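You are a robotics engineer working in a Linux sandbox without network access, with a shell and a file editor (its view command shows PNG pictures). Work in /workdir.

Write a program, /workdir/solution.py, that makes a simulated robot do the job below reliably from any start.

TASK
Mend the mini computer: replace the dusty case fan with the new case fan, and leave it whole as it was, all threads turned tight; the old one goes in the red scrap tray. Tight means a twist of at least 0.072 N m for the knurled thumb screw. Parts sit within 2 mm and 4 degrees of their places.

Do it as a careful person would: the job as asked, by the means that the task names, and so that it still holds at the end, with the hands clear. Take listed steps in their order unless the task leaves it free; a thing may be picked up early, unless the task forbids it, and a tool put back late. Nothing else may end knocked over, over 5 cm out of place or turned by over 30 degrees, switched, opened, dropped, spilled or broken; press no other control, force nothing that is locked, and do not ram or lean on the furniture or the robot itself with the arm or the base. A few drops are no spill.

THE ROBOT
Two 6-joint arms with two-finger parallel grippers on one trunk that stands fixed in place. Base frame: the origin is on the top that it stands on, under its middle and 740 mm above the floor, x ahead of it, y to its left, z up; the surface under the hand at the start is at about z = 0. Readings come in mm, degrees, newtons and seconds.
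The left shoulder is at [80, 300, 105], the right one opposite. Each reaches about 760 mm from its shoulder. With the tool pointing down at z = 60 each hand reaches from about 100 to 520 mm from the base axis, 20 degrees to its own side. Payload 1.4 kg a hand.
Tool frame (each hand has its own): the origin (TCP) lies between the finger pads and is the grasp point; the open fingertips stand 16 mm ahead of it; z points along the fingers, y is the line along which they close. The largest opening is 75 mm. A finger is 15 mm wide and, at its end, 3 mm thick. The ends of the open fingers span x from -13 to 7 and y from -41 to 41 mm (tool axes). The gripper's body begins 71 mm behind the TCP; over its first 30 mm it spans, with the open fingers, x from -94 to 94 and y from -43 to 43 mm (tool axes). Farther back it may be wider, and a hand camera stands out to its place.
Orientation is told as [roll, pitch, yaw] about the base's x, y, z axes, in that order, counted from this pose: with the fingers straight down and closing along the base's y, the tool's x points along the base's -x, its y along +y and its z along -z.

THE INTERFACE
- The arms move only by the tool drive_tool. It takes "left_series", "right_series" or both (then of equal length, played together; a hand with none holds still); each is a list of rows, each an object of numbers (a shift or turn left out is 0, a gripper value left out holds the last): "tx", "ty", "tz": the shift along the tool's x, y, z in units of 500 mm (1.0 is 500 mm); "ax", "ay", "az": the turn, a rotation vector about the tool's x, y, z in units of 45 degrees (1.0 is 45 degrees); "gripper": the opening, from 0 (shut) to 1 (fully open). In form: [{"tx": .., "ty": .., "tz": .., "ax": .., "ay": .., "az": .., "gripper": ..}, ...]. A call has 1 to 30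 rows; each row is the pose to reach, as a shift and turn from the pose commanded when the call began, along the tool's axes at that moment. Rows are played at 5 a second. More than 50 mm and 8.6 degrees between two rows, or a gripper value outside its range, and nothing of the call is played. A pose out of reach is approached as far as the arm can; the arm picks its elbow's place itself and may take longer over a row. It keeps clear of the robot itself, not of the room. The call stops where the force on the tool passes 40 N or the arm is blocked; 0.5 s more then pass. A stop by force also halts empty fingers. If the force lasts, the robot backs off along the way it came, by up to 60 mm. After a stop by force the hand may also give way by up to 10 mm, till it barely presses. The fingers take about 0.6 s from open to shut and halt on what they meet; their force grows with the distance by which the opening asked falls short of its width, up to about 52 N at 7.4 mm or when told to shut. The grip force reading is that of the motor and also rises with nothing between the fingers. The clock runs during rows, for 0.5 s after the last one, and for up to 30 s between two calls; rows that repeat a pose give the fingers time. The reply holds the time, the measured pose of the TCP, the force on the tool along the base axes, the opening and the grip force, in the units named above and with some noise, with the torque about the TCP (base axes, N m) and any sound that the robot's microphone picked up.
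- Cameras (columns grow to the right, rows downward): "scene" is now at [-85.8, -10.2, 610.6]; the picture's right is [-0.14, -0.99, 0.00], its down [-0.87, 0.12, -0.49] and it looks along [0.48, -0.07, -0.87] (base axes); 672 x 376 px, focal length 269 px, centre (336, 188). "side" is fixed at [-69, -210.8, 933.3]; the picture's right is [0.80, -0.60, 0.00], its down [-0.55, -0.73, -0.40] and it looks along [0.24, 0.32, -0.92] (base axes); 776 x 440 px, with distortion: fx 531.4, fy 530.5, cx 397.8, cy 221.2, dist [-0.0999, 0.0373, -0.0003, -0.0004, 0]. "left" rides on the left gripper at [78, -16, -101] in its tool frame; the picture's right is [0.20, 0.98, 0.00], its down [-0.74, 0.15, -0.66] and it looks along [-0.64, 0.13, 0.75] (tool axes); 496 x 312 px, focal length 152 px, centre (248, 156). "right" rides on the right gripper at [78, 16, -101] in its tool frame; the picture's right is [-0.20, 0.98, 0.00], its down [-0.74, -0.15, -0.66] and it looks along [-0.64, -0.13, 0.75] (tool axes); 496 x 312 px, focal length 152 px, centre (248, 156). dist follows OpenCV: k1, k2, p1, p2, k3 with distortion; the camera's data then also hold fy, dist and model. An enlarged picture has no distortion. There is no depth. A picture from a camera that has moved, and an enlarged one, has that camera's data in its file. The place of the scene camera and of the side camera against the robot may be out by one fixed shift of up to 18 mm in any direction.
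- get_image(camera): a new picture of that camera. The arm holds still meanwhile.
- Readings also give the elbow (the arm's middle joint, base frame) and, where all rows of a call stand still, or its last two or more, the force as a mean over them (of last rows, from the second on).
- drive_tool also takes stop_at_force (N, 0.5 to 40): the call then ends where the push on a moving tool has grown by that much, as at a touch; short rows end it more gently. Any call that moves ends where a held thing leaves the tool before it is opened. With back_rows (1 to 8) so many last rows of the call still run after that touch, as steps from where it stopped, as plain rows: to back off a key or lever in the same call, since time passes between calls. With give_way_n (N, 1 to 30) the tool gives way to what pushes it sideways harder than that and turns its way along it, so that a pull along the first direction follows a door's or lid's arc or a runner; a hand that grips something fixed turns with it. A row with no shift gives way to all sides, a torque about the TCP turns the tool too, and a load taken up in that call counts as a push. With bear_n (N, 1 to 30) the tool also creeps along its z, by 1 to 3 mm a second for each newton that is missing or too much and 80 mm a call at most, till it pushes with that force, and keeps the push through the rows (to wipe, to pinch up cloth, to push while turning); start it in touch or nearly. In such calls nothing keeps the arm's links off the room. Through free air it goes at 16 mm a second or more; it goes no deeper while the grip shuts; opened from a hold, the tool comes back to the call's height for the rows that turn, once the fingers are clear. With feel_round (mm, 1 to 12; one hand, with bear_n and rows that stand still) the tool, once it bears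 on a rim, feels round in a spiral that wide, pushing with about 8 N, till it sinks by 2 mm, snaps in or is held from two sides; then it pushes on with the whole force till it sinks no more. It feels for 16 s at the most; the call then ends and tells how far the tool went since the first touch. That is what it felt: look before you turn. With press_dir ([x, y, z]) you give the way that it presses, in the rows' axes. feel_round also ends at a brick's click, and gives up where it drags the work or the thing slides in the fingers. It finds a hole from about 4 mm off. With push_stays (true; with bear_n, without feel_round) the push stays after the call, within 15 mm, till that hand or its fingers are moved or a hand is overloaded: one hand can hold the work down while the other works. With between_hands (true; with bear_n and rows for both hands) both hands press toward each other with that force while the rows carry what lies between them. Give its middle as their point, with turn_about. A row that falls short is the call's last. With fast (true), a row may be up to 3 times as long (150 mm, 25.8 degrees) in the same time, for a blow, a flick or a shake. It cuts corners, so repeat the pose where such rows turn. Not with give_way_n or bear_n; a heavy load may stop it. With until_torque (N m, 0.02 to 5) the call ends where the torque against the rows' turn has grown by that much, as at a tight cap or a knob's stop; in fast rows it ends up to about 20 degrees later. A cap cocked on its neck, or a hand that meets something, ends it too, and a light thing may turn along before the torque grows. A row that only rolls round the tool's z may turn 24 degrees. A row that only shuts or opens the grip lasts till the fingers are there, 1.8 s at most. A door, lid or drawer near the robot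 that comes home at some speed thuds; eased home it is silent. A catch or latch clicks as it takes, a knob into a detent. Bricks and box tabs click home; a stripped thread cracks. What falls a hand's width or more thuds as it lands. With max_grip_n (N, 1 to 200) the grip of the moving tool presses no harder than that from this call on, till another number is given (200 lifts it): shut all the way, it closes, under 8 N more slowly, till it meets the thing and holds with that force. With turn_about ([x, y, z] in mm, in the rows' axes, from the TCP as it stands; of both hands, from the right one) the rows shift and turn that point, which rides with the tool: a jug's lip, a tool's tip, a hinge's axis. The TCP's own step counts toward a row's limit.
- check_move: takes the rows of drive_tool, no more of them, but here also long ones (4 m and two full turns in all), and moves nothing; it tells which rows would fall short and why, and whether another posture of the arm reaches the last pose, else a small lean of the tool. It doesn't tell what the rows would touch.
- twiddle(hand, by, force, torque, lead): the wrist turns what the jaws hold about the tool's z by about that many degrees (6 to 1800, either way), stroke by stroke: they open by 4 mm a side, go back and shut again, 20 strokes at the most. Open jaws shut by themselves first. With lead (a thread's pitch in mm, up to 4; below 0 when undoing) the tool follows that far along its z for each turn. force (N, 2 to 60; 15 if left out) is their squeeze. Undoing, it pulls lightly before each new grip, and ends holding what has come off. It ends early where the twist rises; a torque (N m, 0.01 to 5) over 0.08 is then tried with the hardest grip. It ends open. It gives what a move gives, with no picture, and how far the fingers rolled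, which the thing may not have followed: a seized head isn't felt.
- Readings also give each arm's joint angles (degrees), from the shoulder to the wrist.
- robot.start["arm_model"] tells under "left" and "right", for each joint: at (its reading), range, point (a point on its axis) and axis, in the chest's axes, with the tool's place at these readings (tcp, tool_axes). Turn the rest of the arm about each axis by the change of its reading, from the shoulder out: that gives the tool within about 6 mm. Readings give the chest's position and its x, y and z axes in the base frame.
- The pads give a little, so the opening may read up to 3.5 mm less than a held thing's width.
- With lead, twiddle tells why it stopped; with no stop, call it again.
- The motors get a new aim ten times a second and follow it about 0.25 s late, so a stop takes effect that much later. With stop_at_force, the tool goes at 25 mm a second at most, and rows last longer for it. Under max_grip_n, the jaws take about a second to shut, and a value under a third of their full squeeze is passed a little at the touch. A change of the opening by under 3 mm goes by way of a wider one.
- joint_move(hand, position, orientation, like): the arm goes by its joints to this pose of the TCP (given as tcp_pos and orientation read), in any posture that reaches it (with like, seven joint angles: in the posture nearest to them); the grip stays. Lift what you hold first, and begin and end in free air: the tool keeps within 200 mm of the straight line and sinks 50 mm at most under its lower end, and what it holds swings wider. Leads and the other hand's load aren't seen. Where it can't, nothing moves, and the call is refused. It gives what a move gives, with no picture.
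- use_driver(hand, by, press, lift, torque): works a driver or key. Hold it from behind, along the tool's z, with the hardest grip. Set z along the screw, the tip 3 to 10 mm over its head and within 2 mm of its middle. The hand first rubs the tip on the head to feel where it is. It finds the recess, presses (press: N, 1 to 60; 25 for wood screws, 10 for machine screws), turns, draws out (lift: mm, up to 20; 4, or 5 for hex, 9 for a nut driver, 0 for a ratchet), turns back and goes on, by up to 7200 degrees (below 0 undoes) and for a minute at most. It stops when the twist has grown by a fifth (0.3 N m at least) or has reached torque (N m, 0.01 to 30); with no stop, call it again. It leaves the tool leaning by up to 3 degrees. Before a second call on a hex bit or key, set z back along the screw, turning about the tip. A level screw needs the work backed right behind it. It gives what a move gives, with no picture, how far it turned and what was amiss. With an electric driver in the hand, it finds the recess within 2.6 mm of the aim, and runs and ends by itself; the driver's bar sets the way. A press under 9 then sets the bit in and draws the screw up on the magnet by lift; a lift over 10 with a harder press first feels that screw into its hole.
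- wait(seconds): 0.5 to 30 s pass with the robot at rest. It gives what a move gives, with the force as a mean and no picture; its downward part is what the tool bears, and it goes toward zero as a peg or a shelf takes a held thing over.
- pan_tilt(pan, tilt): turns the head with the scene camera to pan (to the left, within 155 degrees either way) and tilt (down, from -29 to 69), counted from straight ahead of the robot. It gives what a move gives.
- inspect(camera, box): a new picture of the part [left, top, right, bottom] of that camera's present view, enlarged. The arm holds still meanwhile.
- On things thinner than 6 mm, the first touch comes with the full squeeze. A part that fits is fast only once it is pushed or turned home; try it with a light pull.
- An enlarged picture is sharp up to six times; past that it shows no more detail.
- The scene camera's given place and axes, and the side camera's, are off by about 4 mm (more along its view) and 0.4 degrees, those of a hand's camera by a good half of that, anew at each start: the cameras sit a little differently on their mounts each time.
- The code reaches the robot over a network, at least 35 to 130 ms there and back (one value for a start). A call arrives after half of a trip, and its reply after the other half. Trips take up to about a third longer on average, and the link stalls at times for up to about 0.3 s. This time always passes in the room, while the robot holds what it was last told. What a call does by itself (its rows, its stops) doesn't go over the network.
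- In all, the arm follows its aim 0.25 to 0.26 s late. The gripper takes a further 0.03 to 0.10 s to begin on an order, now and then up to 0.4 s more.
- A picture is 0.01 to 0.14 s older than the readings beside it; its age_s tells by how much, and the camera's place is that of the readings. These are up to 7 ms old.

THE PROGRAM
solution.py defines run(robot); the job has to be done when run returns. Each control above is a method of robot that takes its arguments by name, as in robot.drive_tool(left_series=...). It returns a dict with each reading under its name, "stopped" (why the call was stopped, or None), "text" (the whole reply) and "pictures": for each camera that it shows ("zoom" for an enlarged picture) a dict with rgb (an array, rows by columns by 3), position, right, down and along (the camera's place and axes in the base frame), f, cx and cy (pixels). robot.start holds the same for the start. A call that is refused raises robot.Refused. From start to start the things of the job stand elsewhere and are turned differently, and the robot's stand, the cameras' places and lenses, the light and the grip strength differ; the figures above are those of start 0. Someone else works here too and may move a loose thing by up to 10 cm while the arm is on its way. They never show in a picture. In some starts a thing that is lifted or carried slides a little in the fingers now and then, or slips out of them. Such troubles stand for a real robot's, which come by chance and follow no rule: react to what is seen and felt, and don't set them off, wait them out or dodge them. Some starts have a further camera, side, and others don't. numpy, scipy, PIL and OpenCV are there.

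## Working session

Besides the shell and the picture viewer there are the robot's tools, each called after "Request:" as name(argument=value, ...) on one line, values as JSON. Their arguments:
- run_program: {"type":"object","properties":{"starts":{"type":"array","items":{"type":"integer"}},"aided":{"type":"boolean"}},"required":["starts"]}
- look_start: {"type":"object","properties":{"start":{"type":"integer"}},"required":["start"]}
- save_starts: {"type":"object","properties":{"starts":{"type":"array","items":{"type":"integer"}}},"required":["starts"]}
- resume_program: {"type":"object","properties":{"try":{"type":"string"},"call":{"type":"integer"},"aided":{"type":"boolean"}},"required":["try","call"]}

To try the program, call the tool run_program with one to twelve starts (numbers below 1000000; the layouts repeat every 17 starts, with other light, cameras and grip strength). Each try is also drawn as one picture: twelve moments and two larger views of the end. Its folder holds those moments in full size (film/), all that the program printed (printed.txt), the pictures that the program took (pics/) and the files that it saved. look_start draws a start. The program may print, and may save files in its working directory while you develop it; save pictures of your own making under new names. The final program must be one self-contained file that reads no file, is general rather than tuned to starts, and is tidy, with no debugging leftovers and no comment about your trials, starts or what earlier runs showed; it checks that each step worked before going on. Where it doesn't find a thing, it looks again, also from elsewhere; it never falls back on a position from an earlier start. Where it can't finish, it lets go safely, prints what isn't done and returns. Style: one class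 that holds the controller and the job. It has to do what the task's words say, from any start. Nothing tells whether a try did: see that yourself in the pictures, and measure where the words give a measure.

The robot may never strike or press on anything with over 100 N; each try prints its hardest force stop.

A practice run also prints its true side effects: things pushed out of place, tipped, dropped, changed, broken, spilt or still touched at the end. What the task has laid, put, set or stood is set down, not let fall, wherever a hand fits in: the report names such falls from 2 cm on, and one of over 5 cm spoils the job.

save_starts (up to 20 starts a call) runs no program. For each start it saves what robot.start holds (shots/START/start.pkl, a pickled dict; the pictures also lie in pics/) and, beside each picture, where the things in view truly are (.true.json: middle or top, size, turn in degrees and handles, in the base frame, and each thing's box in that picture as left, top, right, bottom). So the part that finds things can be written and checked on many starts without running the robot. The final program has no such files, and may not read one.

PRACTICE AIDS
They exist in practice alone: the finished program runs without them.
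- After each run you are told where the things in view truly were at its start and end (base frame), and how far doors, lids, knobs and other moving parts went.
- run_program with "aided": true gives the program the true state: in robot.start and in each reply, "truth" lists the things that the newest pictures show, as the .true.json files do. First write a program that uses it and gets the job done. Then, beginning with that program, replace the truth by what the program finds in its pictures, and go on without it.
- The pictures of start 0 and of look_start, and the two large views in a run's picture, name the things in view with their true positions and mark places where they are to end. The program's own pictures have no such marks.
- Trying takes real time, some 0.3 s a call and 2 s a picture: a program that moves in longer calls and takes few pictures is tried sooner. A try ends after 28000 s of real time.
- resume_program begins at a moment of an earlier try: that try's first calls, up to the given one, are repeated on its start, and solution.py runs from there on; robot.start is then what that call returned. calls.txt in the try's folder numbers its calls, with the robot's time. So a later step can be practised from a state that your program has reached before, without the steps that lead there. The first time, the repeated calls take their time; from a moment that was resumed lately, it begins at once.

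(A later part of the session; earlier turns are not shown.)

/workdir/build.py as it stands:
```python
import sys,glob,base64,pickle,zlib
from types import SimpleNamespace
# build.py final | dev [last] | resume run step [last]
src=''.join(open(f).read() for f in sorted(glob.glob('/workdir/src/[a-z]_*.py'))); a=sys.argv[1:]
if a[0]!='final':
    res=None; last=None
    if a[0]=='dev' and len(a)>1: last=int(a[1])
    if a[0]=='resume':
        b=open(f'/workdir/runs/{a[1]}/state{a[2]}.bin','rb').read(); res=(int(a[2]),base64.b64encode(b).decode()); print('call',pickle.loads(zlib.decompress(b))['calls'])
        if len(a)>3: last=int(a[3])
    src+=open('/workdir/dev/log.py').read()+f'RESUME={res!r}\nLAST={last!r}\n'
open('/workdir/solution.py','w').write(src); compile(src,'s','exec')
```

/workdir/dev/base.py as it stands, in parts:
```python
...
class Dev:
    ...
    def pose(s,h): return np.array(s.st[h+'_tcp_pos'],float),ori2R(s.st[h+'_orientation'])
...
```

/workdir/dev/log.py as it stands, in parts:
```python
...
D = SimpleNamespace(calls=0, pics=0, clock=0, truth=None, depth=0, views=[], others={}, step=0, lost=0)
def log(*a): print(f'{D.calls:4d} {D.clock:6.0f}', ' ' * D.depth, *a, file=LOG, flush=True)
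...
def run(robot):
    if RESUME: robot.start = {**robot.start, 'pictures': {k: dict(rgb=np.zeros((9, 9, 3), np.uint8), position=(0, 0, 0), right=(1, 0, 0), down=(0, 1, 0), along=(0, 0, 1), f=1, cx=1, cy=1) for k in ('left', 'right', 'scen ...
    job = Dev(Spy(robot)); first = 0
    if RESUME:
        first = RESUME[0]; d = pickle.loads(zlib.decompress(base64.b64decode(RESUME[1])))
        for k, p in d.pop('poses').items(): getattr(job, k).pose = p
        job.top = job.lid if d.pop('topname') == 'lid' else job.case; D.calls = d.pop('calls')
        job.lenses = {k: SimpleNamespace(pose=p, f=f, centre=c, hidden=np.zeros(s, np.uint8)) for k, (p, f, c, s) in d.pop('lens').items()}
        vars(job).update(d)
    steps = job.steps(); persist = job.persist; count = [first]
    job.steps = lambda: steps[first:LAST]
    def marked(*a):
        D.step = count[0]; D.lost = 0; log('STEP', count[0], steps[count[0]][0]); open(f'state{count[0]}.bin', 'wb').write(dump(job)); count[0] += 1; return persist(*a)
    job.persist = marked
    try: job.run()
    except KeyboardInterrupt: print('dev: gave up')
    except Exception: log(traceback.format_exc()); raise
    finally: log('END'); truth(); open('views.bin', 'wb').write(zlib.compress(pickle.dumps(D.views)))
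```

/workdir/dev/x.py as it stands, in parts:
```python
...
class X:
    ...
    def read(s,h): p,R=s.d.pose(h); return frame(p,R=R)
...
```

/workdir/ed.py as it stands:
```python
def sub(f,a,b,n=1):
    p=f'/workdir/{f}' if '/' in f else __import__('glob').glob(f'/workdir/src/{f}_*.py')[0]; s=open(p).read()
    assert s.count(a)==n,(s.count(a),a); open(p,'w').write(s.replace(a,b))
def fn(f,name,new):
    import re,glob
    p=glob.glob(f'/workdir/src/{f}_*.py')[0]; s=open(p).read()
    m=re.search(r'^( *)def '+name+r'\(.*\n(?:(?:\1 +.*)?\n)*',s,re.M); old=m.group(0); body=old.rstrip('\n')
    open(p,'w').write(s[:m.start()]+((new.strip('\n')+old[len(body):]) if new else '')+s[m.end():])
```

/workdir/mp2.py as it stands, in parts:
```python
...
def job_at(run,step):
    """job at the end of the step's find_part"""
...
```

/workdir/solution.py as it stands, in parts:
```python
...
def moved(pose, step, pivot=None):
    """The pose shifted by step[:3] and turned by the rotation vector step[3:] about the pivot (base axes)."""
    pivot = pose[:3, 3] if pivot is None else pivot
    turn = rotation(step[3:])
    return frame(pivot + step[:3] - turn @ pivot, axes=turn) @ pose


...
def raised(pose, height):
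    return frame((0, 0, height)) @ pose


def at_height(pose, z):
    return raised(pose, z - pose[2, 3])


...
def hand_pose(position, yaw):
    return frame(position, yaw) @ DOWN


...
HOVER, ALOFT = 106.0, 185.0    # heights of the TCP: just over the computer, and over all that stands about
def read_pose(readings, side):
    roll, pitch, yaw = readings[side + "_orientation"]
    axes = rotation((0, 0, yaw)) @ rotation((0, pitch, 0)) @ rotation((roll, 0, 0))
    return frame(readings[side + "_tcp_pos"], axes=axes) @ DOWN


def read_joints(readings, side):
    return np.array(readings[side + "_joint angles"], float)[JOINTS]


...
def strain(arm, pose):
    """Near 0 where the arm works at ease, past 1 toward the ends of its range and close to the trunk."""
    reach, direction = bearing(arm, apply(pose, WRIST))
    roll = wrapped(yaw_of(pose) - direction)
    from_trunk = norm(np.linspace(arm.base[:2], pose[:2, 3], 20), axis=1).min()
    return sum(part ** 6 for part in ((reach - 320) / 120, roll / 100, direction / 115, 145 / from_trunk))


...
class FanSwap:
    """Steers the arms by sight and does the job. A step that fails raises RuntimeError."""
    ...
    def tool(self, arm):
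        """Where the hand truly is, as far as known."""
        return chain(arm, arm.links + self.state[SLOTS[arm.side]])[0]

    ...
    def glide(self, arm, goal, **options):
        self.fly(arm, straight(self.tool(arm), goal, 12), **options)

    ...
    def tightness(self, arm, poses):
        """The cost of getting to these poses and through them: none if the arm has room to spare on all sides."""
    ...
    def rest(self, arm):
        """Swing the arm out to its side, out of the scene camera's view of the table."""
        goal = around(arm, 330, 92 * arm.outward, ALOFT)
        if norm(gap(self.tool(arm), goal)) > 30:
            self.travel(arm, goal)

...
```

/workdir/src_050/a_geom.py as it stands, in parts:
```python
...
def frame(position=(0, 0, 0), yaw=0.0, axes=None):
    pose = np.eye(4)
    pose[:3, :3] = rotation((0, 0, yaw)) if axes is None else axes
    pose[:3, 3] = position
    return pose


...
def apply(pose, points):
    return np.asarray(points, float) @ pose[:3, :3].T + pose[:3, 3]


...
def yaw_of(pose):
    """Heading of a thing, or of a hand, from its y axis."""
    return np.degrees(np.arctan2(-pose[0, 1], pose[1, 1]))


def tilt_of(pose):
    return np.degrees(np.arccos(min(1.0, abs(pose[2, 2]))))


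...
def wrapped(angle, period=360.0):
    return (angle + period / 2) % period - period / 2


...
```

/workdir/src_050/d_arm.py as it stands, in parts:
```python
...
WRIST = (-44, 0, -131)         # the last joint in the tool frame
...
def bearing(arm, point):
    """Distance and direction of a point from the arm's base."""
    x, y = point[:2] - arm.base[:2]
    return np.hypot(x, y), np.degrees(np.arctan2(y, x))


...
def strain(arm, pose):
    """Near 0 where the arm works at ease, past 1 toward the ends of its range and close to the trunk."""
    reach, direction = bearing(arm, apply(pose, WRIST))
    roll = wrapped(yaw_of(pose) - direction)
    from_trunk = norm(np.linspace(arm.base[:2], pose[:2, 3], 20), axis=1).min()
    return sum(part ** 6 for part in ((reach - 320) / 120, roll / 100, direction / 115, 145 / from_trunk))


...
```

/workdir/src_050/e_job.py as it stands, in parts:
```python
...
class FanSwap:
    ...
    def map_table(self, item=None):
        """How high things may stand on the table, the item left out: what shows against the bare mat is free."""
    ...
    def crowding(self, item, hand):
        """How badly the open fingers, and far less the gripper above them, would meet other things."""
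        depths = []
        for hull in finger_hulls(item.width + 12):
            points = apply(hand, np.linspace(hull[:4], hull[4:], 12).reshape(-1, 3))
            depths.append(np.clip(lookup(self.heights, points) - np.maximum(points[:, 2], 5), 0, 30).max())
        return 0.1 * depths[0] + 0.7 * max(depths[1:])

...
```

View /workdir/runs/050_start92/film.png

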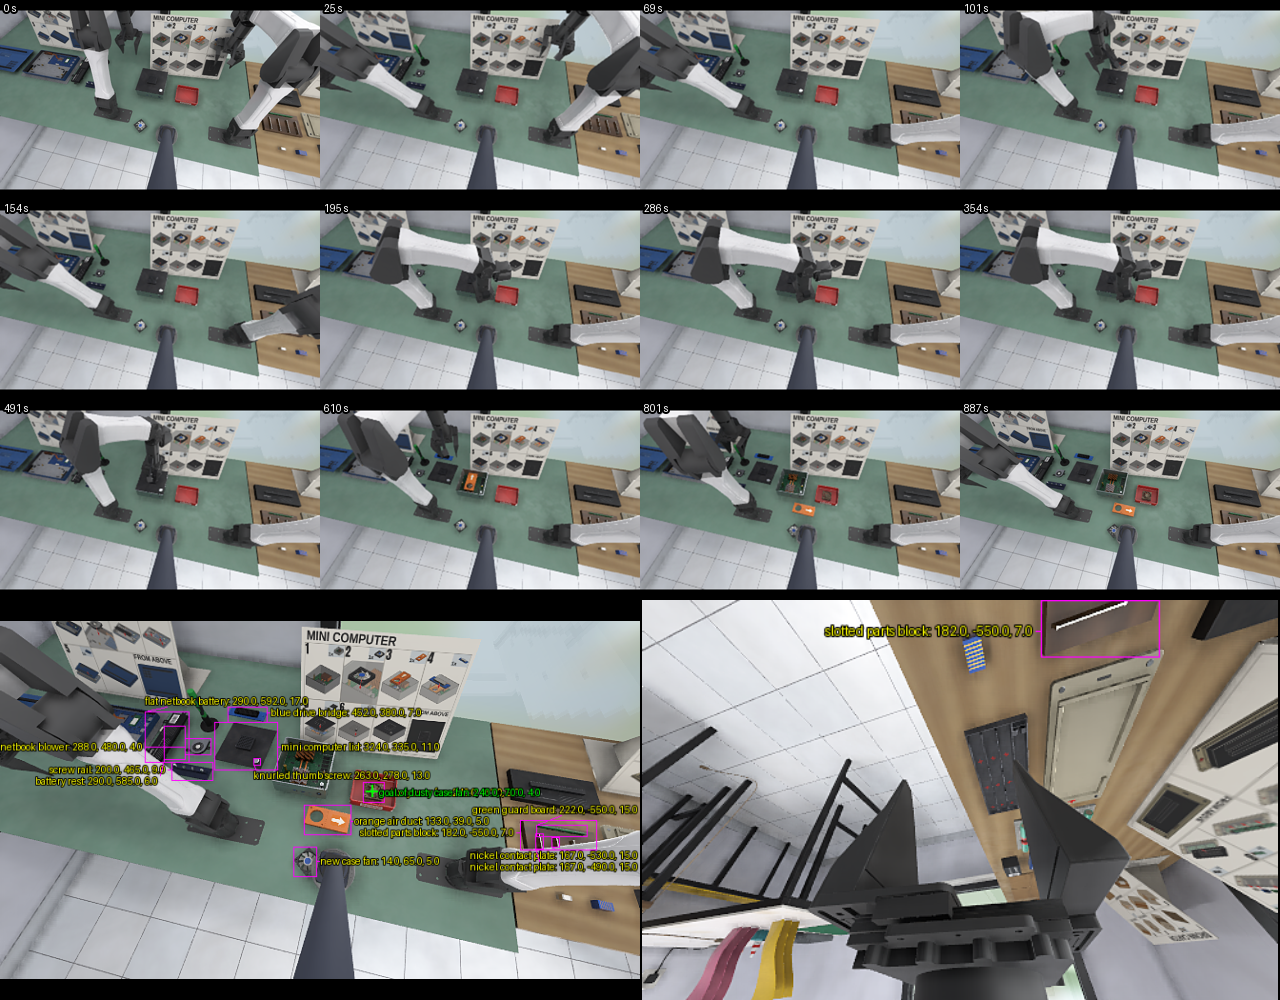

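```bash
cd /workdir && V=1 ./L 050_start92/ 536 575 | grep -v " fit " | head -40 | cut -c1-190; cat t27.py; cat > t30.py <<'EOF'
from mp2 import *
for a,p in (('050_start92',frame((-0.9,62.2,0),54.4)),):
    j,item=job_at(a+'/',6); item.pose=frame((7,135.3,0),54); j.map_table(item); H=j.heights; item.pose=p
    for arm in j.arms.values():
      for c,g in sorted(((strain(arm,item.pose@g)+j.crowding(item,item.pose@g)+tilt_of(g)/3,g) for g in item.grips),key=lambda o:o[0])[:12]:
        print(f'{arm.side} {c:.1f} y{yaw_of(g):.0f} t{tilt_of(g):.0f} {g[:2,3].round(1)} roll{wrapped(yaw_of(item.pose@g)-bearing(arm,item.pose[:3,3])[1]):.0f} s{strain(arm,item.pose@g):.1f} c{j.crowding(item,item.pose@g):.1f}', apply(item.pose@g,WRIST).round())
EOF
python t30.py | head -12; grep -h -B1 -A1 "is not where it was" runs/0[3-5]*/log.txt | grep -A1 RAISED | grep -E "RAISED|TRUTH" | cut -c1-170 | grep -A1 "pick" | head -80
```

```text
 555 808 misfit -> [263.85,22.20]
 555 808 HOLDS
 555 808 plan -> None
 555 808 plan -> None
 555 808 plan -> None
 555 808 RAISED build_in RuntimeError('no hand can take the new fan to its place')
 555 808 TRUTH new[14,65,5]y52; duct[133,39,5]y178; bridg[452,380,7]y-92; lid[324,335,11]y-92; screw[263,278,13]y81; dusty[240,-71,9]y-90
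 555 808 BUILD_IN new fan 
 555 808 SURVEY 
 557 808 learn [-13.22 -12.25 -6.9 0.3 -0.27 2.34] [247.59 137.03 2.66]
 561 808 misfit -> [263.89,22.17]
 561 808 HOLDS
 561 808 plan -> None
 561 808 plan -> None
 561 808 plan -> None
 561 808 RAISED build_in RuntimeError('no hand can take the new fan to its place')
 561 808 TRUTH new[14,65,5]y52; duct[133,39,5]y178; bridg[452,380,7]y-92; lid[324,335,11]y-92; screw[263,278,13]y81; dusty[240,-71,9]y-90
 561 808 BUILD_IN new fan 
 561 808 SURVEY 
 563 808 learn [-13.33 -12.28 -7.02 0.3 -0.28 2.34] [247.59 137.03 2.66]
 567 808 misfit -> [263.30,24.96]
 567 808 HOLDS
 567 808 plan -> None
 567 808 plan -> None
 567 808 plan -> None
 567 808 RAISED build_in RuntimeError('no hand can take the new fan to its place')
 567 808 TRUTH new[14,65,5]y52; duct[133,39,5]y178; bridg[452,380,7]y-92; lid[324,335,11]y-92; screw[263,278,13]y81; dusty[240,-71,9]y-90
 567 808 BUILD_IN new fan 
 567 808 SURVEY 
 569 808 learn [-13.43 -12.3 -7.13 0.3 -0.29 2.34] [247.59 137.03 2.66]
 573 808 misfit -> [263.31,24.88]
 573 808 HOLDS
 573 808 plan -> None
 573 808 plan -> None
 573 808 plan -> None
 573 808 RAISED build_in RuntimeError('no hand can take the new fan to its place')
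 573 808 TRUTH new[14,65,5]y52; duct[133,39,5]y178; bridg[452,380,7]y-92; lid[324,335,11]y-92; screw[263,278,13]y81; dusty[240,-71,9]y-90
 573 808 BUILD_IN new fan 
 573 808 SURVEY 
 575 808 learn [-13.51 -12.33 -7.22 0.31 -0.3 2.34] [247.6 137.03 2.66]
from mp2 import *
import re
out=pickle.load(open('runs/045_start7/probe.bin','rb'))
s=pickle.load(open('shots/7/start.pkl','rb')); arm=make_arm(s,'left')
P=[]
for tag,poses,t in out:
    m=re.search(r'\(row (\d+): ([^;]*); short by ([\d.]+)',t)
    P.append((tag,poses,int(m[1])-1 if m else None,m and m[2],m and float(m[3])))
if __name__=='__main__':
  for kind in ('arc','own'):
    for z in (20,110):
      for roll in (-100,-50,0,50,100):
        print(kind,z,f'{roll:4d}',' | '.join(f"{t[3]}:"+('-' if k is None else (f"{p[k][0,3]:.0f},{p[k][1,3]:.0f} d{norm(p[k][:2,3]):.0f}" if kind=='arc' else f"r{bearing(arm,p[k][:3,3])[0]:.0f}")+('' if 'body' in w else w[:7])) for t,p,k,w,sh in P if t[:3]==(kind,z,roll)))
left 125.1 y180 t35 [ 7.5 -0. ] roll-21 s92.5 c21.0 [ 26. 100. 150.]
left 128.5 y-0 t35 [7.5 0. ] roll159 s110.1 c6.8 [ 68. 159.  99.]
left 139.2 y90 t35 [0.  7.5] roll-111 s106.5 c21.0 [-97. 131.  99.]
left 140.7 y-90 t35 [0.  7.5] roll69 s105.0 c24.0 [-39.  89. 150.]
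left 142.4 y180 t20 [ 4.4 -0. ] roll-21 s114.8 c21.0 [  4.  69. 157.]
left 144.0 y-0 t20 [4.4 0. ] roll159 s129.4 c7.9 [ 52. 136. 127.]
left 155.3 y-90 t20 [0.  4.4] roll69 s124.7 c24.0 [ -7.  67. 157.]
left 157.0 y90 t20 [0.  4.4] roll-111 s126.3 c24.0 [-75. 115. 127.]
left 182.1 y180 t0 [0. 0.] roll-21 s161.1 c21.0 [-27.  26. 150.]
left 184.2 y-0 t0 [0. 0.] roll159 s175.1 c9.1 [ 25.  98. 150.]
left 184.8 y-90 t0 [0. 0.] roll69 s160.8 c24.0 [ 35.  37. 150.]
left 186.6 y90 t0 [0. 0.] roll-111 s162.6 c24.0 [-37.  88. 150.]
 529    884    RAISED pick RuntimeError('the drive bridge is not where it was')
 529    884    TRUTH new[243, -9, 25]y0; bridg[91, -77, 7]y-89; lid[290, -401, 11]y-90; screw[230, -461, 13]y91t21; dusty[239, -219, 9]y-90; tray[240, -220, 15]y-90; comp
 406    733    RAISED pick RuntimeError('the new fan is not where it was')
 406    733    TRUTH new[55, 205, 5]y57; lid[323, 334, 11]y-92; screw[262, 277, 13]y81; compu[266, 129, 29]y-89; tray[240, -70, 15]y-90
--
 572    952    RAISED pick RuntimeError('the drive bridge is not where it was')
 572    952    TRUTH new[243, 42, 25]y180; duct[273, 42, 35]y-90; bridg[139, 187, 7]y-90; lid[308, -343, 11]y-91; screw[249, -401, 13]y93; compu[265, 30, 29]y-90; tray[24
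 523    862    RAISED pick RuntimeError('the air duct is not where it was')
 523    862    TRUTH new[192, -8, 25]y90; duct[-8, -166, 5]y-96; lid[264, -405, 11]y-92; screw[204, -462, 13]y97; tray[190, -220, 15]y-90; compu[215, -20, 29]y-90
 452    825    RAISED pick RuntimeError('the dusty fan is not where it was')
 452    825    TRUTH new[181, 214, 5]y88; duct[121, 105, 5]y-179; bridg[297, 222, 7]y-89; lid[306, -355, 11]y-89; screw[249, -416, 13]y97; dusty[236, -82, 5]y92t180; tray
 502    864    RAISED pick RuntimeError('the dusty fan is not where it was')
 502    864    TRUTH new[181, 214, 5]y88; duct[121, 105, 5]y-179; bridg[297, 222, 7]y-89; lid[306, -355, 11]y-89; screw[249, -416, 13]y97; dusty[236, -82, 5]y92t180; tray
 555    907    RAISED pick RuntimeError('the dusty fan is not where it was')
 555    907    TRUTH new[181, 214, 5]y88; duct[121, 105, 5]y-179; bridg[297, 222, 7]y-89; lid[306, -355, 11]y-89; screw[249, -416, 13]y97; dusty[236, -82, 5]y92t180; tray
 604    946    RAISED pick RuntimeError('the dusty fan is not where it was')
 604    946    TRUTH new[181, 214, 5]y88; duct[121, 105, 5]y-179; bridg[297, 222, 7]y-89; lid[306, -355, 11]y-89; screw[249, -416, 13]y97; dusty[236, -82, 5]y92t180; tray
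 654    985    RAISED pick RuntimeError('the dusty fan is not where it was')
 654    985    TRUTH new[181, 214, 5]y88; duct[121, 105, 5]y-179; bridg[297, 222, 7]y-89; lid[306, -355, 11]y-89; screw[249, -416, 13]y97; dusty[236, -82, 5]y92t180; tray
 706   1026    RAISED pick RuntimeError('the dusty fan is not where it was')
 706   1026    TRUTH new[181, 214, 5]y88; duct[121, 105, 5]y-179; bridg[297, 222, 7]y-89; lid[306, -355, 11]y-89; screw[249, -416, 13]y97; dusty[236, -82, 5]y92t180; tray
 758   1070    RAISED pick RuntimeError('the dusty fan is not where it was')
 758   1070    TRUTH new[181, 214, 5]y88; duct[121, 105, 5]y-179; bridg[297, 222, 7]y-89; lid[306, -355, 11]y-89; screw[249, -416, 13]y97; dusty[236, -82, 5]y92t180; tray
--
 568    857    RAISED pick RuntimeError('the new fan is not where it was')
 568    857    TRUTH new[150, -2, 5]y-79; lid[300, -351, 11]y-89; screw[242, -411, 13]y93; compu[265, 30, 29]y-90; tray[240, -170, 15]y-90
 583   1111    RAISED pick RuntimeError('the air duct is not where it was')
 583   1111    TRUTH new[224, 220, 5]y-164; duct[249, 147, 5]y-81; lid[291, -360, 11]y-90; screw[231, -254, -732]y99t90; dusty[243, 42, 25]y-90; compu[265, 30, 29]y-90
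1701   2314    RAISED pick RuntimeError('the lid is not where it was')
1701   2314    TRUTH new[256, 30, 25]y-178; lid[310, -345, 11]y-91; screw[231, -254, -732]y99t90; tray[239, -170, 15]y-90; compu[278, 19, 29]y-88
1727   2342    RAISED pick RuntimeError('the lid is not where it was')
1727   2342    TRUTH new[256, 30, 25]y-178; lid[310, -345, 11]y-91; screw[231, -254, -732]y99t90; tray[239, -170, 15]y-90; compu[278, 19, 29]y-88
1754   2369    RAISED pick RuntimeError('the lid is not where it was')
1754   2369    TRUTH new[256, 30, 25]y-178; lid[310, -345, 11]y-91; screw[231, -254, -732]y99t90; tray[239, -170, 15]y-90; compu[278, 19, 29]y-88
 673    994    RAISED pick RuntimeError('the drive bridge is not where it was')
 673    994    TRUTH new[193, -8, 25]y90; bridg[205, 169, 7]y-87; lid[268, -386, 11]y-89; screw[210, -448, 13]y90t21; compu[215, -20, 29]y-90
 797    828    RAISED pick RuntimeError('the new fan is not where it was')
 797    828    TRUTH new[-13, 124, 5]y82; duct[134, 38, 5]y178; lid[325, 335, 11]y-92; screw[266, 276, 13]y81t21; compu[265, 130, 29]y-90; tray[240, -70, 15]y-90
2464   1147    RAISED pick RuntimeError('the new fan is not where it was')
2464   1147    TRUTH new[70, 81, 5]y89; duct[133, 38, 5]y178; lid[325, 334, 11]y-92; screw[265, 280, 13]y87t21; compu[265, 130, 29]y-90; tray[240, -70, 15]y-90
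 601    856    RAISED pick RuntimeError('the drive bridge is not where it was')
 601    856    TRUTH new[243, -58, 25]y0; duct[274, -57, 35]y-90; bridg[123, -46, 7]y-90; lid[298, -455, 11]y-90; screw[236, -515, 13]y90t20; compu[265, -70, 29]y-90; tra
 513    782    RAISED pick RuntimeError('the new fan is not where it was')
 513    782    TRUTH new[14, 65, 5]y52; lid[324, 335, 11]y-92; screw[263, 278, 13]y81; compu[265, 130, 29]y-90; tray[240, -70, 15]y-90
```

```bash
cd /workdir && python t27.py | head -10; cat > probe51.py <<'EOF'

def run(robot):
    import time, re
    job = FanSwap(robot)
    job.state[:12] = [-2.8,0.3,1.6,4.4,-0.8,1.1,3.3,-0.3,1.,-2.2,0.9,3.8]
    for arm in job.arms.values():
        job.glide(arm, at_height(job.tool(arm), ALOFT))
        job.rest(arm)
    for x, y, yaw in ((-1,62,54),(55,80,1),(55,80,45),(75,30,10),(75,30,55),(90,0,0),(90,0,45),(10,95,10),(10,95,54),(50,50,20),(50,50,65)):
        out = []
        for arm in job.arms.values():
            for gy in (0, 90, 180, 270):
                for lean in (0, -20, 20, -35, 35, -50, 50):
                    hand = frame((x, y, 0), yaw) @ hand_pose((0, 0, 19.5), gy) @ moved(np.eye(4), np.array([0, 0, 0, 0, lean, 0]), np.array([0, 0, 13]))
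                    w = apply(hand, WRIST); reach, d = bearing(arm, w); roll = wrapped(yaw_of(hand) - d)
                    if abs(roll) > 125 or norm(np.linspace(arm.base[:2], w[:2], 20), axis=1).min() < 85 or reach < 150: continue
                    t = job.tightness(arm, [raised(hand, -3)])
                    if t < 99: out.append(f'{arm.side[0]} roll{roll:.0f} lean{lean} w{norm(w[:2]):.0f} s{strain(arm, hand):.0f} T{t};')
                    else: out.append('-')
        print((x, y, yaw), *out)
EOF
python build.py final && cat probe51.py >> solution.py
```

```text
arc 20 -100 150:146,177 d230 | 180:- | 210:100,94 d137 | 240:116,67 d133 | 270:112,35 d117 | 300:117,6 d117 | 340:125,-34 d129 | 400:87,-99 d132
arc 20  -50 150:136,170 d218 | 180:57,120 d133 | 210:83,91 d123 | 240:116,67 d133 | 270:134,40 d140 | 300:117,6 d117 | 340:97,-38 d104 | 400:20,-98 d100
arc 20    0 150:146,177 d230 | 180:72,120 d140 | 210:83,91 d123 | 240:86,61 d106 | 270:89,32 d95 | 300:92,2 d93 | 340:83,-39 d91 | 400:20,-98 d100
arc 20   50 150:51,150 d159 | 180:20,125 d126 | 210:48,90 d102 | 240:76,61 d97 | 270:78,31 d84 | 300:67,0 d67 | 340:97,-38 d104 | 400:-46,-86 d97
arc 20  100 150:141,174 d224 | 180:- | 210:30,92 d97 | 240:86,61 d106 | 270:89,32 d95 | 300:67,0 d67 | 340:54,-40 d67 | 400:20,-98 d100
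arc 110 -100 150:- | 180:- | 210:- | 240:86,61 d106 | 270:89,32 d95 | 300:80,1 d80 | 340:68,-40 d79 | 400:36,-99 d106
arc 110  -50 150:- | 180:34,122 d127 | 210:39,91 d99 | 240:66,60 d89 | 270:100,33 d106 | 300:80,1 d80 | 340:54,-40 d67 | 400:-46,-86 d97
arc 110    0 150:- | 180:12,126 d127 | 210:56,90 d106 | 240:56,60 d82 | 270:55,30 d63 | 300:55,0 d55 | 340:-30,-28 d41 | 400:-13,-93 d94
arc 110   50 150:- | 180:-23,140 d142 | 210:4,98 d98 | 240:26,62 d68 | 270:44,30 d54 | 300:42,1 d42 | 340:54,-40 d67 | 400:-109,-63 d126
arc 110  100 150:- | 180:- | 210:- | 240:56,60 d82 | 270:67,30 d73 | 300:42,1 d42 | 340:26,-38 d46 | 400:-78,-75 d108
```

Request:
run_program(starts=[58], aided=true)

```text
start 58: the program ran to its end; ended at 90 s after 715 calls; force stops 0; side effects: none; picture: runs/051_start58/film.png
truly, at the start (base frame, mm): new case fan middle [24.0, 137.0, 5.0], turned 52.0 degrees; mini computer lid middle [265.0, 130.0, 63.0], turned -90.0 degrees; knurled thumb screw middle [206.0, 71.0, 63.0], turned -90.0 degrees; scrap top [240.0, -70.0, 4.0], turned -90.0 degrees; green cross screwdriver middle [381.0, 485.0, 70.0], turned -90.0 degrees; leaflet middle [471.0, -30.0, 133.0], turned -85.0 degrees; screwdriver foot middle [380.0, 485.0, 20.0], turned -90.0 degrees; mini computer middle [265.0, 130.0, 29.0], turned -90.0 degrees; netbook blower middle [288.0, 480.0, 4.0], turned -90.0 degrees; red scrap tray middle [240.0, -70.0, 15.0], turned -90.0 degrees; screw rail middle [200.0, 465.0, 9.0], turned -90.0 degrees; flat netbook battery middle [290.0, 592.0, 17.0], turned 0.0 degrees; battery rest middle [290.0, 585.0, 6.0], turned 0.0 degrees; black pack lid middle [345.0, -560.0, 14.0], turned -90.0 degrees; nickel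 contact plate middle [167.0, -490.0, 15.0], turned -90.0 degrees; green guard board middle [222.0, -550.0, 15.0], turned -90.0 degrees
truly, at the end (base frame, mm): new case fan middle [24.0, 137.0, 5.0], turned 52.0 degrees; mini computer lid middle [265.0, 130.0, 63.0], turned -90.0 degrees; knurled thumb screw middle [206.0, 71.0, 63.0], turned -90.0 degrees; scrap top [240.0, -70.0, 4.0], turned -90.0 degrees; nickel contact plate middle [167.0, -570.0, 15.0], turned -90.0 degrees; nickel contact plate middle [167.0, -530.0, 15.0], turned -90.0 degrees; slotted parts block middle [182.0, -550.0, 7.0], turned -90.0 degrees; nickel contact plate middle [167.0, -490.0, 15.0], turned -90.0 degrees; screw rail middle [200.0, 465.0, 9.0], turned -90.0 degrees; flat netbook battery middle [290.0, 592.0, 17.0], turned 0.0 degrees; green guard board middle [222.0, -550.0, 15.0], turned -90.0 degrees; battery rest middle [290.0, 585.0, 6.0], turned 0.0 degrees; netbook blower middle [288.0, 480.0, 4.0], turned -90.0 degrees; blue netbook middle [285.0, 800.0, 13.0], turned -90.0 degrees; green cross screwdriver middle [381.0, 485.0, 70.0], turned -90.0 degrees; screwdriver foot middle [380.0, 485.0, 20.0], turned -90.0 degrees
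(-1, 62, 54) - - - - - - - - - - - - -
(55, 80, 1) - - - l roll63 lean35 w192 s9 T6; l roll59 lean50 w210 s8 T6; - - - - - - - - r roll-83 lean0 w128 s301 T6; r roll-76 lean20 w167 s209 T2; r roll-72 lean35 w192 s165 T2; r roll-70 lean50 w210 s137 T2; r roll97 lean-35 w130 s166 T6; r roll102 lean-50 w159 s138 T6;
(55, 80, 45) - l roll105 lean35 w215 s15 T6; l roll98 lean50 w235 s14 T6; - - - - l roll-45 lean-20 w105 s9 T6; l roll-54 lean-35 w143 s9 T2; l roll-63 lean-50 w178 s10 T2; - - - - - - - - - - - - - -
(75, 30, 10) - l roll78 lean20 w170 s25 T2; l roll72 lean35 w198 s20 T2; l roll68 lean50 w218 s17 T0; - l roll-93 lean-35 w127 s21 T2; l roll-101 lean-50 w162 s18 T2; - - - - - - r roll-63 lean20 w170 s43 T0; r roll-59 lean35 w198 s35 T0; r roll-57 lean50 w218 s30 T2; - - -
(75, 30, 55) - - - - - - - - - - - r roll-29 lean0 w120 s59 T6; r roll-26 lean20 w164 s50 T2; - - - - - r roll-107 lean20 w151 s46 T6; r roll-102 lean35 w176 s38 T6; r roll-98 lean50 w195 s33 T6;
(90, 0, 0) - l roll68 lean20 w181 s14 T0; l roll64 lean35 w209 s11 T0; l roll61 lean50 w229 s10 T0; l roll-97 lean-20 w98 s14 T6; l roll-104 lean-35 w137 s13 T0; - - - - - - r roll-68 lean20 w181 s14 T0; r roll-64 lean35 w209 s11 T0; r roll-61 lean50 w229 s10 T0; - - - - r roll97 lean-20 w98 s14 T2; r roll104 lean-35 w137 s13 T2; -
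(90, 0, 45) - l roll113 lean20 w167 s16 T6; l roll107 lean35 w193 s14 T6; l roll103 lean50 w212 s12 T6; - - - l roll-65 lean-50 w159 s11 T6; l roll35 lean0 w125 s18 T6; l roll30 lean20 w167 s15 T2; - - r roll-35 lean0 w125 s18 T6; r roll-30 lean20 w167 s15 T2; - - - r roll58 lean-35 w127 s12 T6; r roll65 lean-50 w159 s11 T2; - - r roll-113 lean20 w167 s16 T2; r roll-107 lean35 w193 s14 T2; r roll-103 lean50 w212 s12 T2;
(10, 95, 10) - - - - - - - - - - - - - - l roll30 lean-35 w141 s13 T2; - r roll-71 lean35 w172 s14750 T6; r roll-68 lean50 w189 s10110 T6;
(10, 95, 54) - - l roll-87 lean20 w161 s14 T6; - - - - - - - - l roll91 lean-50 w154 s12 T6; - - -
(50, 50, 20) - l roll91 lean20 w158 s54 T6; l roll84 lean35 w185 s43 T6; l roll79 lean50 w205 s36 T6; - - - - - - r roll-65 lean0 w112 s480 T6; r roll-59 lean20 w158 s328 T2; r roll-55 lean35 w185 s256 T0; - - -
(50, 50, 65) - - - - - - - - - - - - - - - - - - -
```

```bash
cd /workdir && cat > t32.py <<'EOF'
import glob,re
n=0;ns=0
for f in sorted(glob.glob('runs/0[3-5]*/log.txt')):
    L=open(f).read().split('\n'); step=''; had=0
    if not any('STEP 3' in l for l in L) or not any('STEP 2' in l for l in L): continue
    n+=1
    p=open(f.replace('log.txt','printed.txt')).read().strip().split('\n')[-1][:30]
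    for k,l in enumerate(L):
        if ' STEP ' in l: step=l.split('STEP')[1][:26]
        if 'RAISED' in l and ('left the tool' in l or 'slipped out' in l):
            had=1
            t=[x for x in L[k+1:k+120] if 'TRUTH' in x][:2]
            key={'2':'lid|screw','9':'lid|screw','3':'bridg','8':'bridg','4':'duct','7':'duct','5':'dusty','6':'new'}[step.split()[0]]
            print(f.split('/')[1],step,[re.findall(r'(?:%s)\[[^;]*'%key,x) for x in t][-1],p)
    ns+=had
print(n,ns)
EOF
python t32.py
```

```text
034_start12  3 take out the drive brid ['bridg[265, 27, 53]y-90t22'] Not done: take out the drive b
036_start42  9 fit the lid ['lid[292, -305, 21]y180', 'screw[235, -248, 23]y3t28'] Done.
041_start112  2 take off the lid ['lid[302, -202, 42]y-90t15', 'screw[231, -254, -732]y99t90'] Not done: fit the lid; tighten
041_start112  3 take out the drive brid ['bridg[216, 40, 65]y-93t12'] Not done: fit the lid; tighten
041_start112  4 take out the air duct ['duct[249, 147, 5]y-81'] Not done: fit the lid; tighten
041_start112  7 fit the air duct ['duct[141, 88, 5]y-167'] Not done: fit the lid; tighten
043_start69  3 take out the drive brid ['bridg[266, 172, 19]y-90'] Done.
043_start70  3 take out the drive brid ['bridg[88, 58, 17]y-94'] Done.
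043_start75  3 take out the drive brid ['bridg[192, 115, 77]y-92'] Not done: fit the new fan; fit
047_start31  2 take off the lid ['lid[234, -136, 67]y-92t13', 'screw[173, -192, 58]y93t13'] Done.
047_start65  7 fit the air duct ['duct[281, -177, 18]y179'] Done.
047_start73  7 fit the air duct ['duct[145, -77, 47]y-90t33'] Done.
050_start89  2 take off the lid ['lid[265, 31, 72]y-90t5', 'screw[206, -29, 67]y74'] Done.
050_start89  9 fit the lid ['lid[276, -194, 47]y-120t4', 'screw[199, -216, 52]y51t29'] Done.
86 10
```

```bash
cd /workdir && python - <<'EOF'
from ed import *
sub('d','''    return sum(part ** 6 for part in ((reach - 320) / 120, roll / 100, direction / 115, 145 / from_trunk))
''','''    return sum(part ** 6 for part in ((reach - 320) / 120, roll / 100, direction / 115, 145 / max(from_trunk, 92)))
''')
sub('dev/log.py','''        vars(job).update(d)
''','''        vars(job).update(d)
        if FRESH:
            D.calls = FRESH
            for a in job.arms.values(): a.aim, a.links, a.lead, a.held = read_pose(job.now, a.side), read_joints(job.now, a.side), np.zeros(6), None
''')
s=open('build.py').read().replace("LAST={last!r}\\n'","LAST={last!r}\\nFRESH={__import__(\"os\").environ.get(\"CALL\",0)}\\n'"); open('build.py','w').write(s)
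EOF
CALL=2525 python build.py resume 046_start75 6 7; tail -c 60 solution.py; sed -n 2524,2526p runs/046_start75/calls.txt
```

```text
call 452
nZvOTfdqy2NiPbw9QkODotpudM9ouL/AU2wpOA=')
LAST=7
FRESH=2525
2524 1179.9 s check_move
2525 1180.0 s check_move
2526 1180.3 s inspect
```

Request:
resume_program(try="046_start75", call=2525, aided=true)

```text
start 75: the program ran to its end; ended at 1253 s after 86 calls; force stops 0; side effects: none; picture: runs/052_start75/film.png
truly, at the start (base frame, mm): new case fan middle [24.0, 137.0, 5.0], turned 52.0 degrees; mini computer lid middle [265.0, 130.0, 63.0], turned -90.0 degrees; knurled thumb screw middle [206.0, 71.0, 63.0], turned -90.0 degrees; scrap top [240.0, -70.0, 4.0], turned -90.0 degrees; green cross screwdriver middle [381.0, 485.0, 70.0], turned -90.0 degrees; leaflet middle [471.0, -30.0, 133.0], turned -85.0 degrees; screwdriver foot middle [380.0, 485.0, 20.0], turned -90.0 degrees; mini computer middle [265.0, 130.0, 29.0], turned -90.0 degrees; netbook blower middle [288.0, 480.0, 4.0], turned -90.0 degrees; red scrap tray middle [240.0, -70.0, 15.0], turned -90.0 degrees; screw rail middle [200.0, 465.0, 9.0], turned -90.0 degrees; flat netbook battery middle [290.0, 592.0, 17.0], turned 0.0 degrees; battery rest middle [290.0, 585.0, 6.0], turned 0.0 degrees; black pack lid middle [345.0, -560.0, 14.0], turned -90.0 degrees; nickel contact plate middle [167.0, -490.0, 15.0], turned -90.0 degrees; green guard board middle [222.0, -550.0, 15.0], turned -90.0 degrees
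truly, at the end (base frame, mm): new case fan middle [243.0, 142.0, 25.0], turned -179.0 degrees; orange air duct middle [133.0, 38.0, 5.0], turned 178.0 degrees; mini computer lid middle [325.0, 334.0, 11.0], turned -92.0 degrees; knurled thumb screw middle [265.0, 280.0, 13.0], turned 87.0 degrees; dusty case fan middle [240.0, -71.0, 9.0], turned -90.0 degrees; scrap top [240.0, -70.0, 4.0], turned -90.0 degrees; mini computer middle [265.0, 130.0, 29.0], turned -90.0 degrees; red scrap tray middle [240.0, -70.0, 15.0], turned -90.0 degrees; screw rail middle [200.0, 465.0, 9.0], turned -90.0 degrees; flat netbook battery middle [290.0, 592.0, 17.0], turned 0.0 degrees; battery rest middle [290.0, 585.0, 6.0], turned 0.0 degrees; leaflet middle [471.0, -30.0, 133.0], turned -85.0 degrees; netbook blower middle [288.0, 480.0, 4.0], turned -90.0 degrees; blue netbook middle [285.0, 800.0, 13.0], turned -90.0 degrees; green cross screwdriver middle [381.0, 485.0, 70.0], turned -90.0 degrees; screwdriver foot middle [380.0, 485.0, 20.0], turned -90.0 degrees
Done.
```

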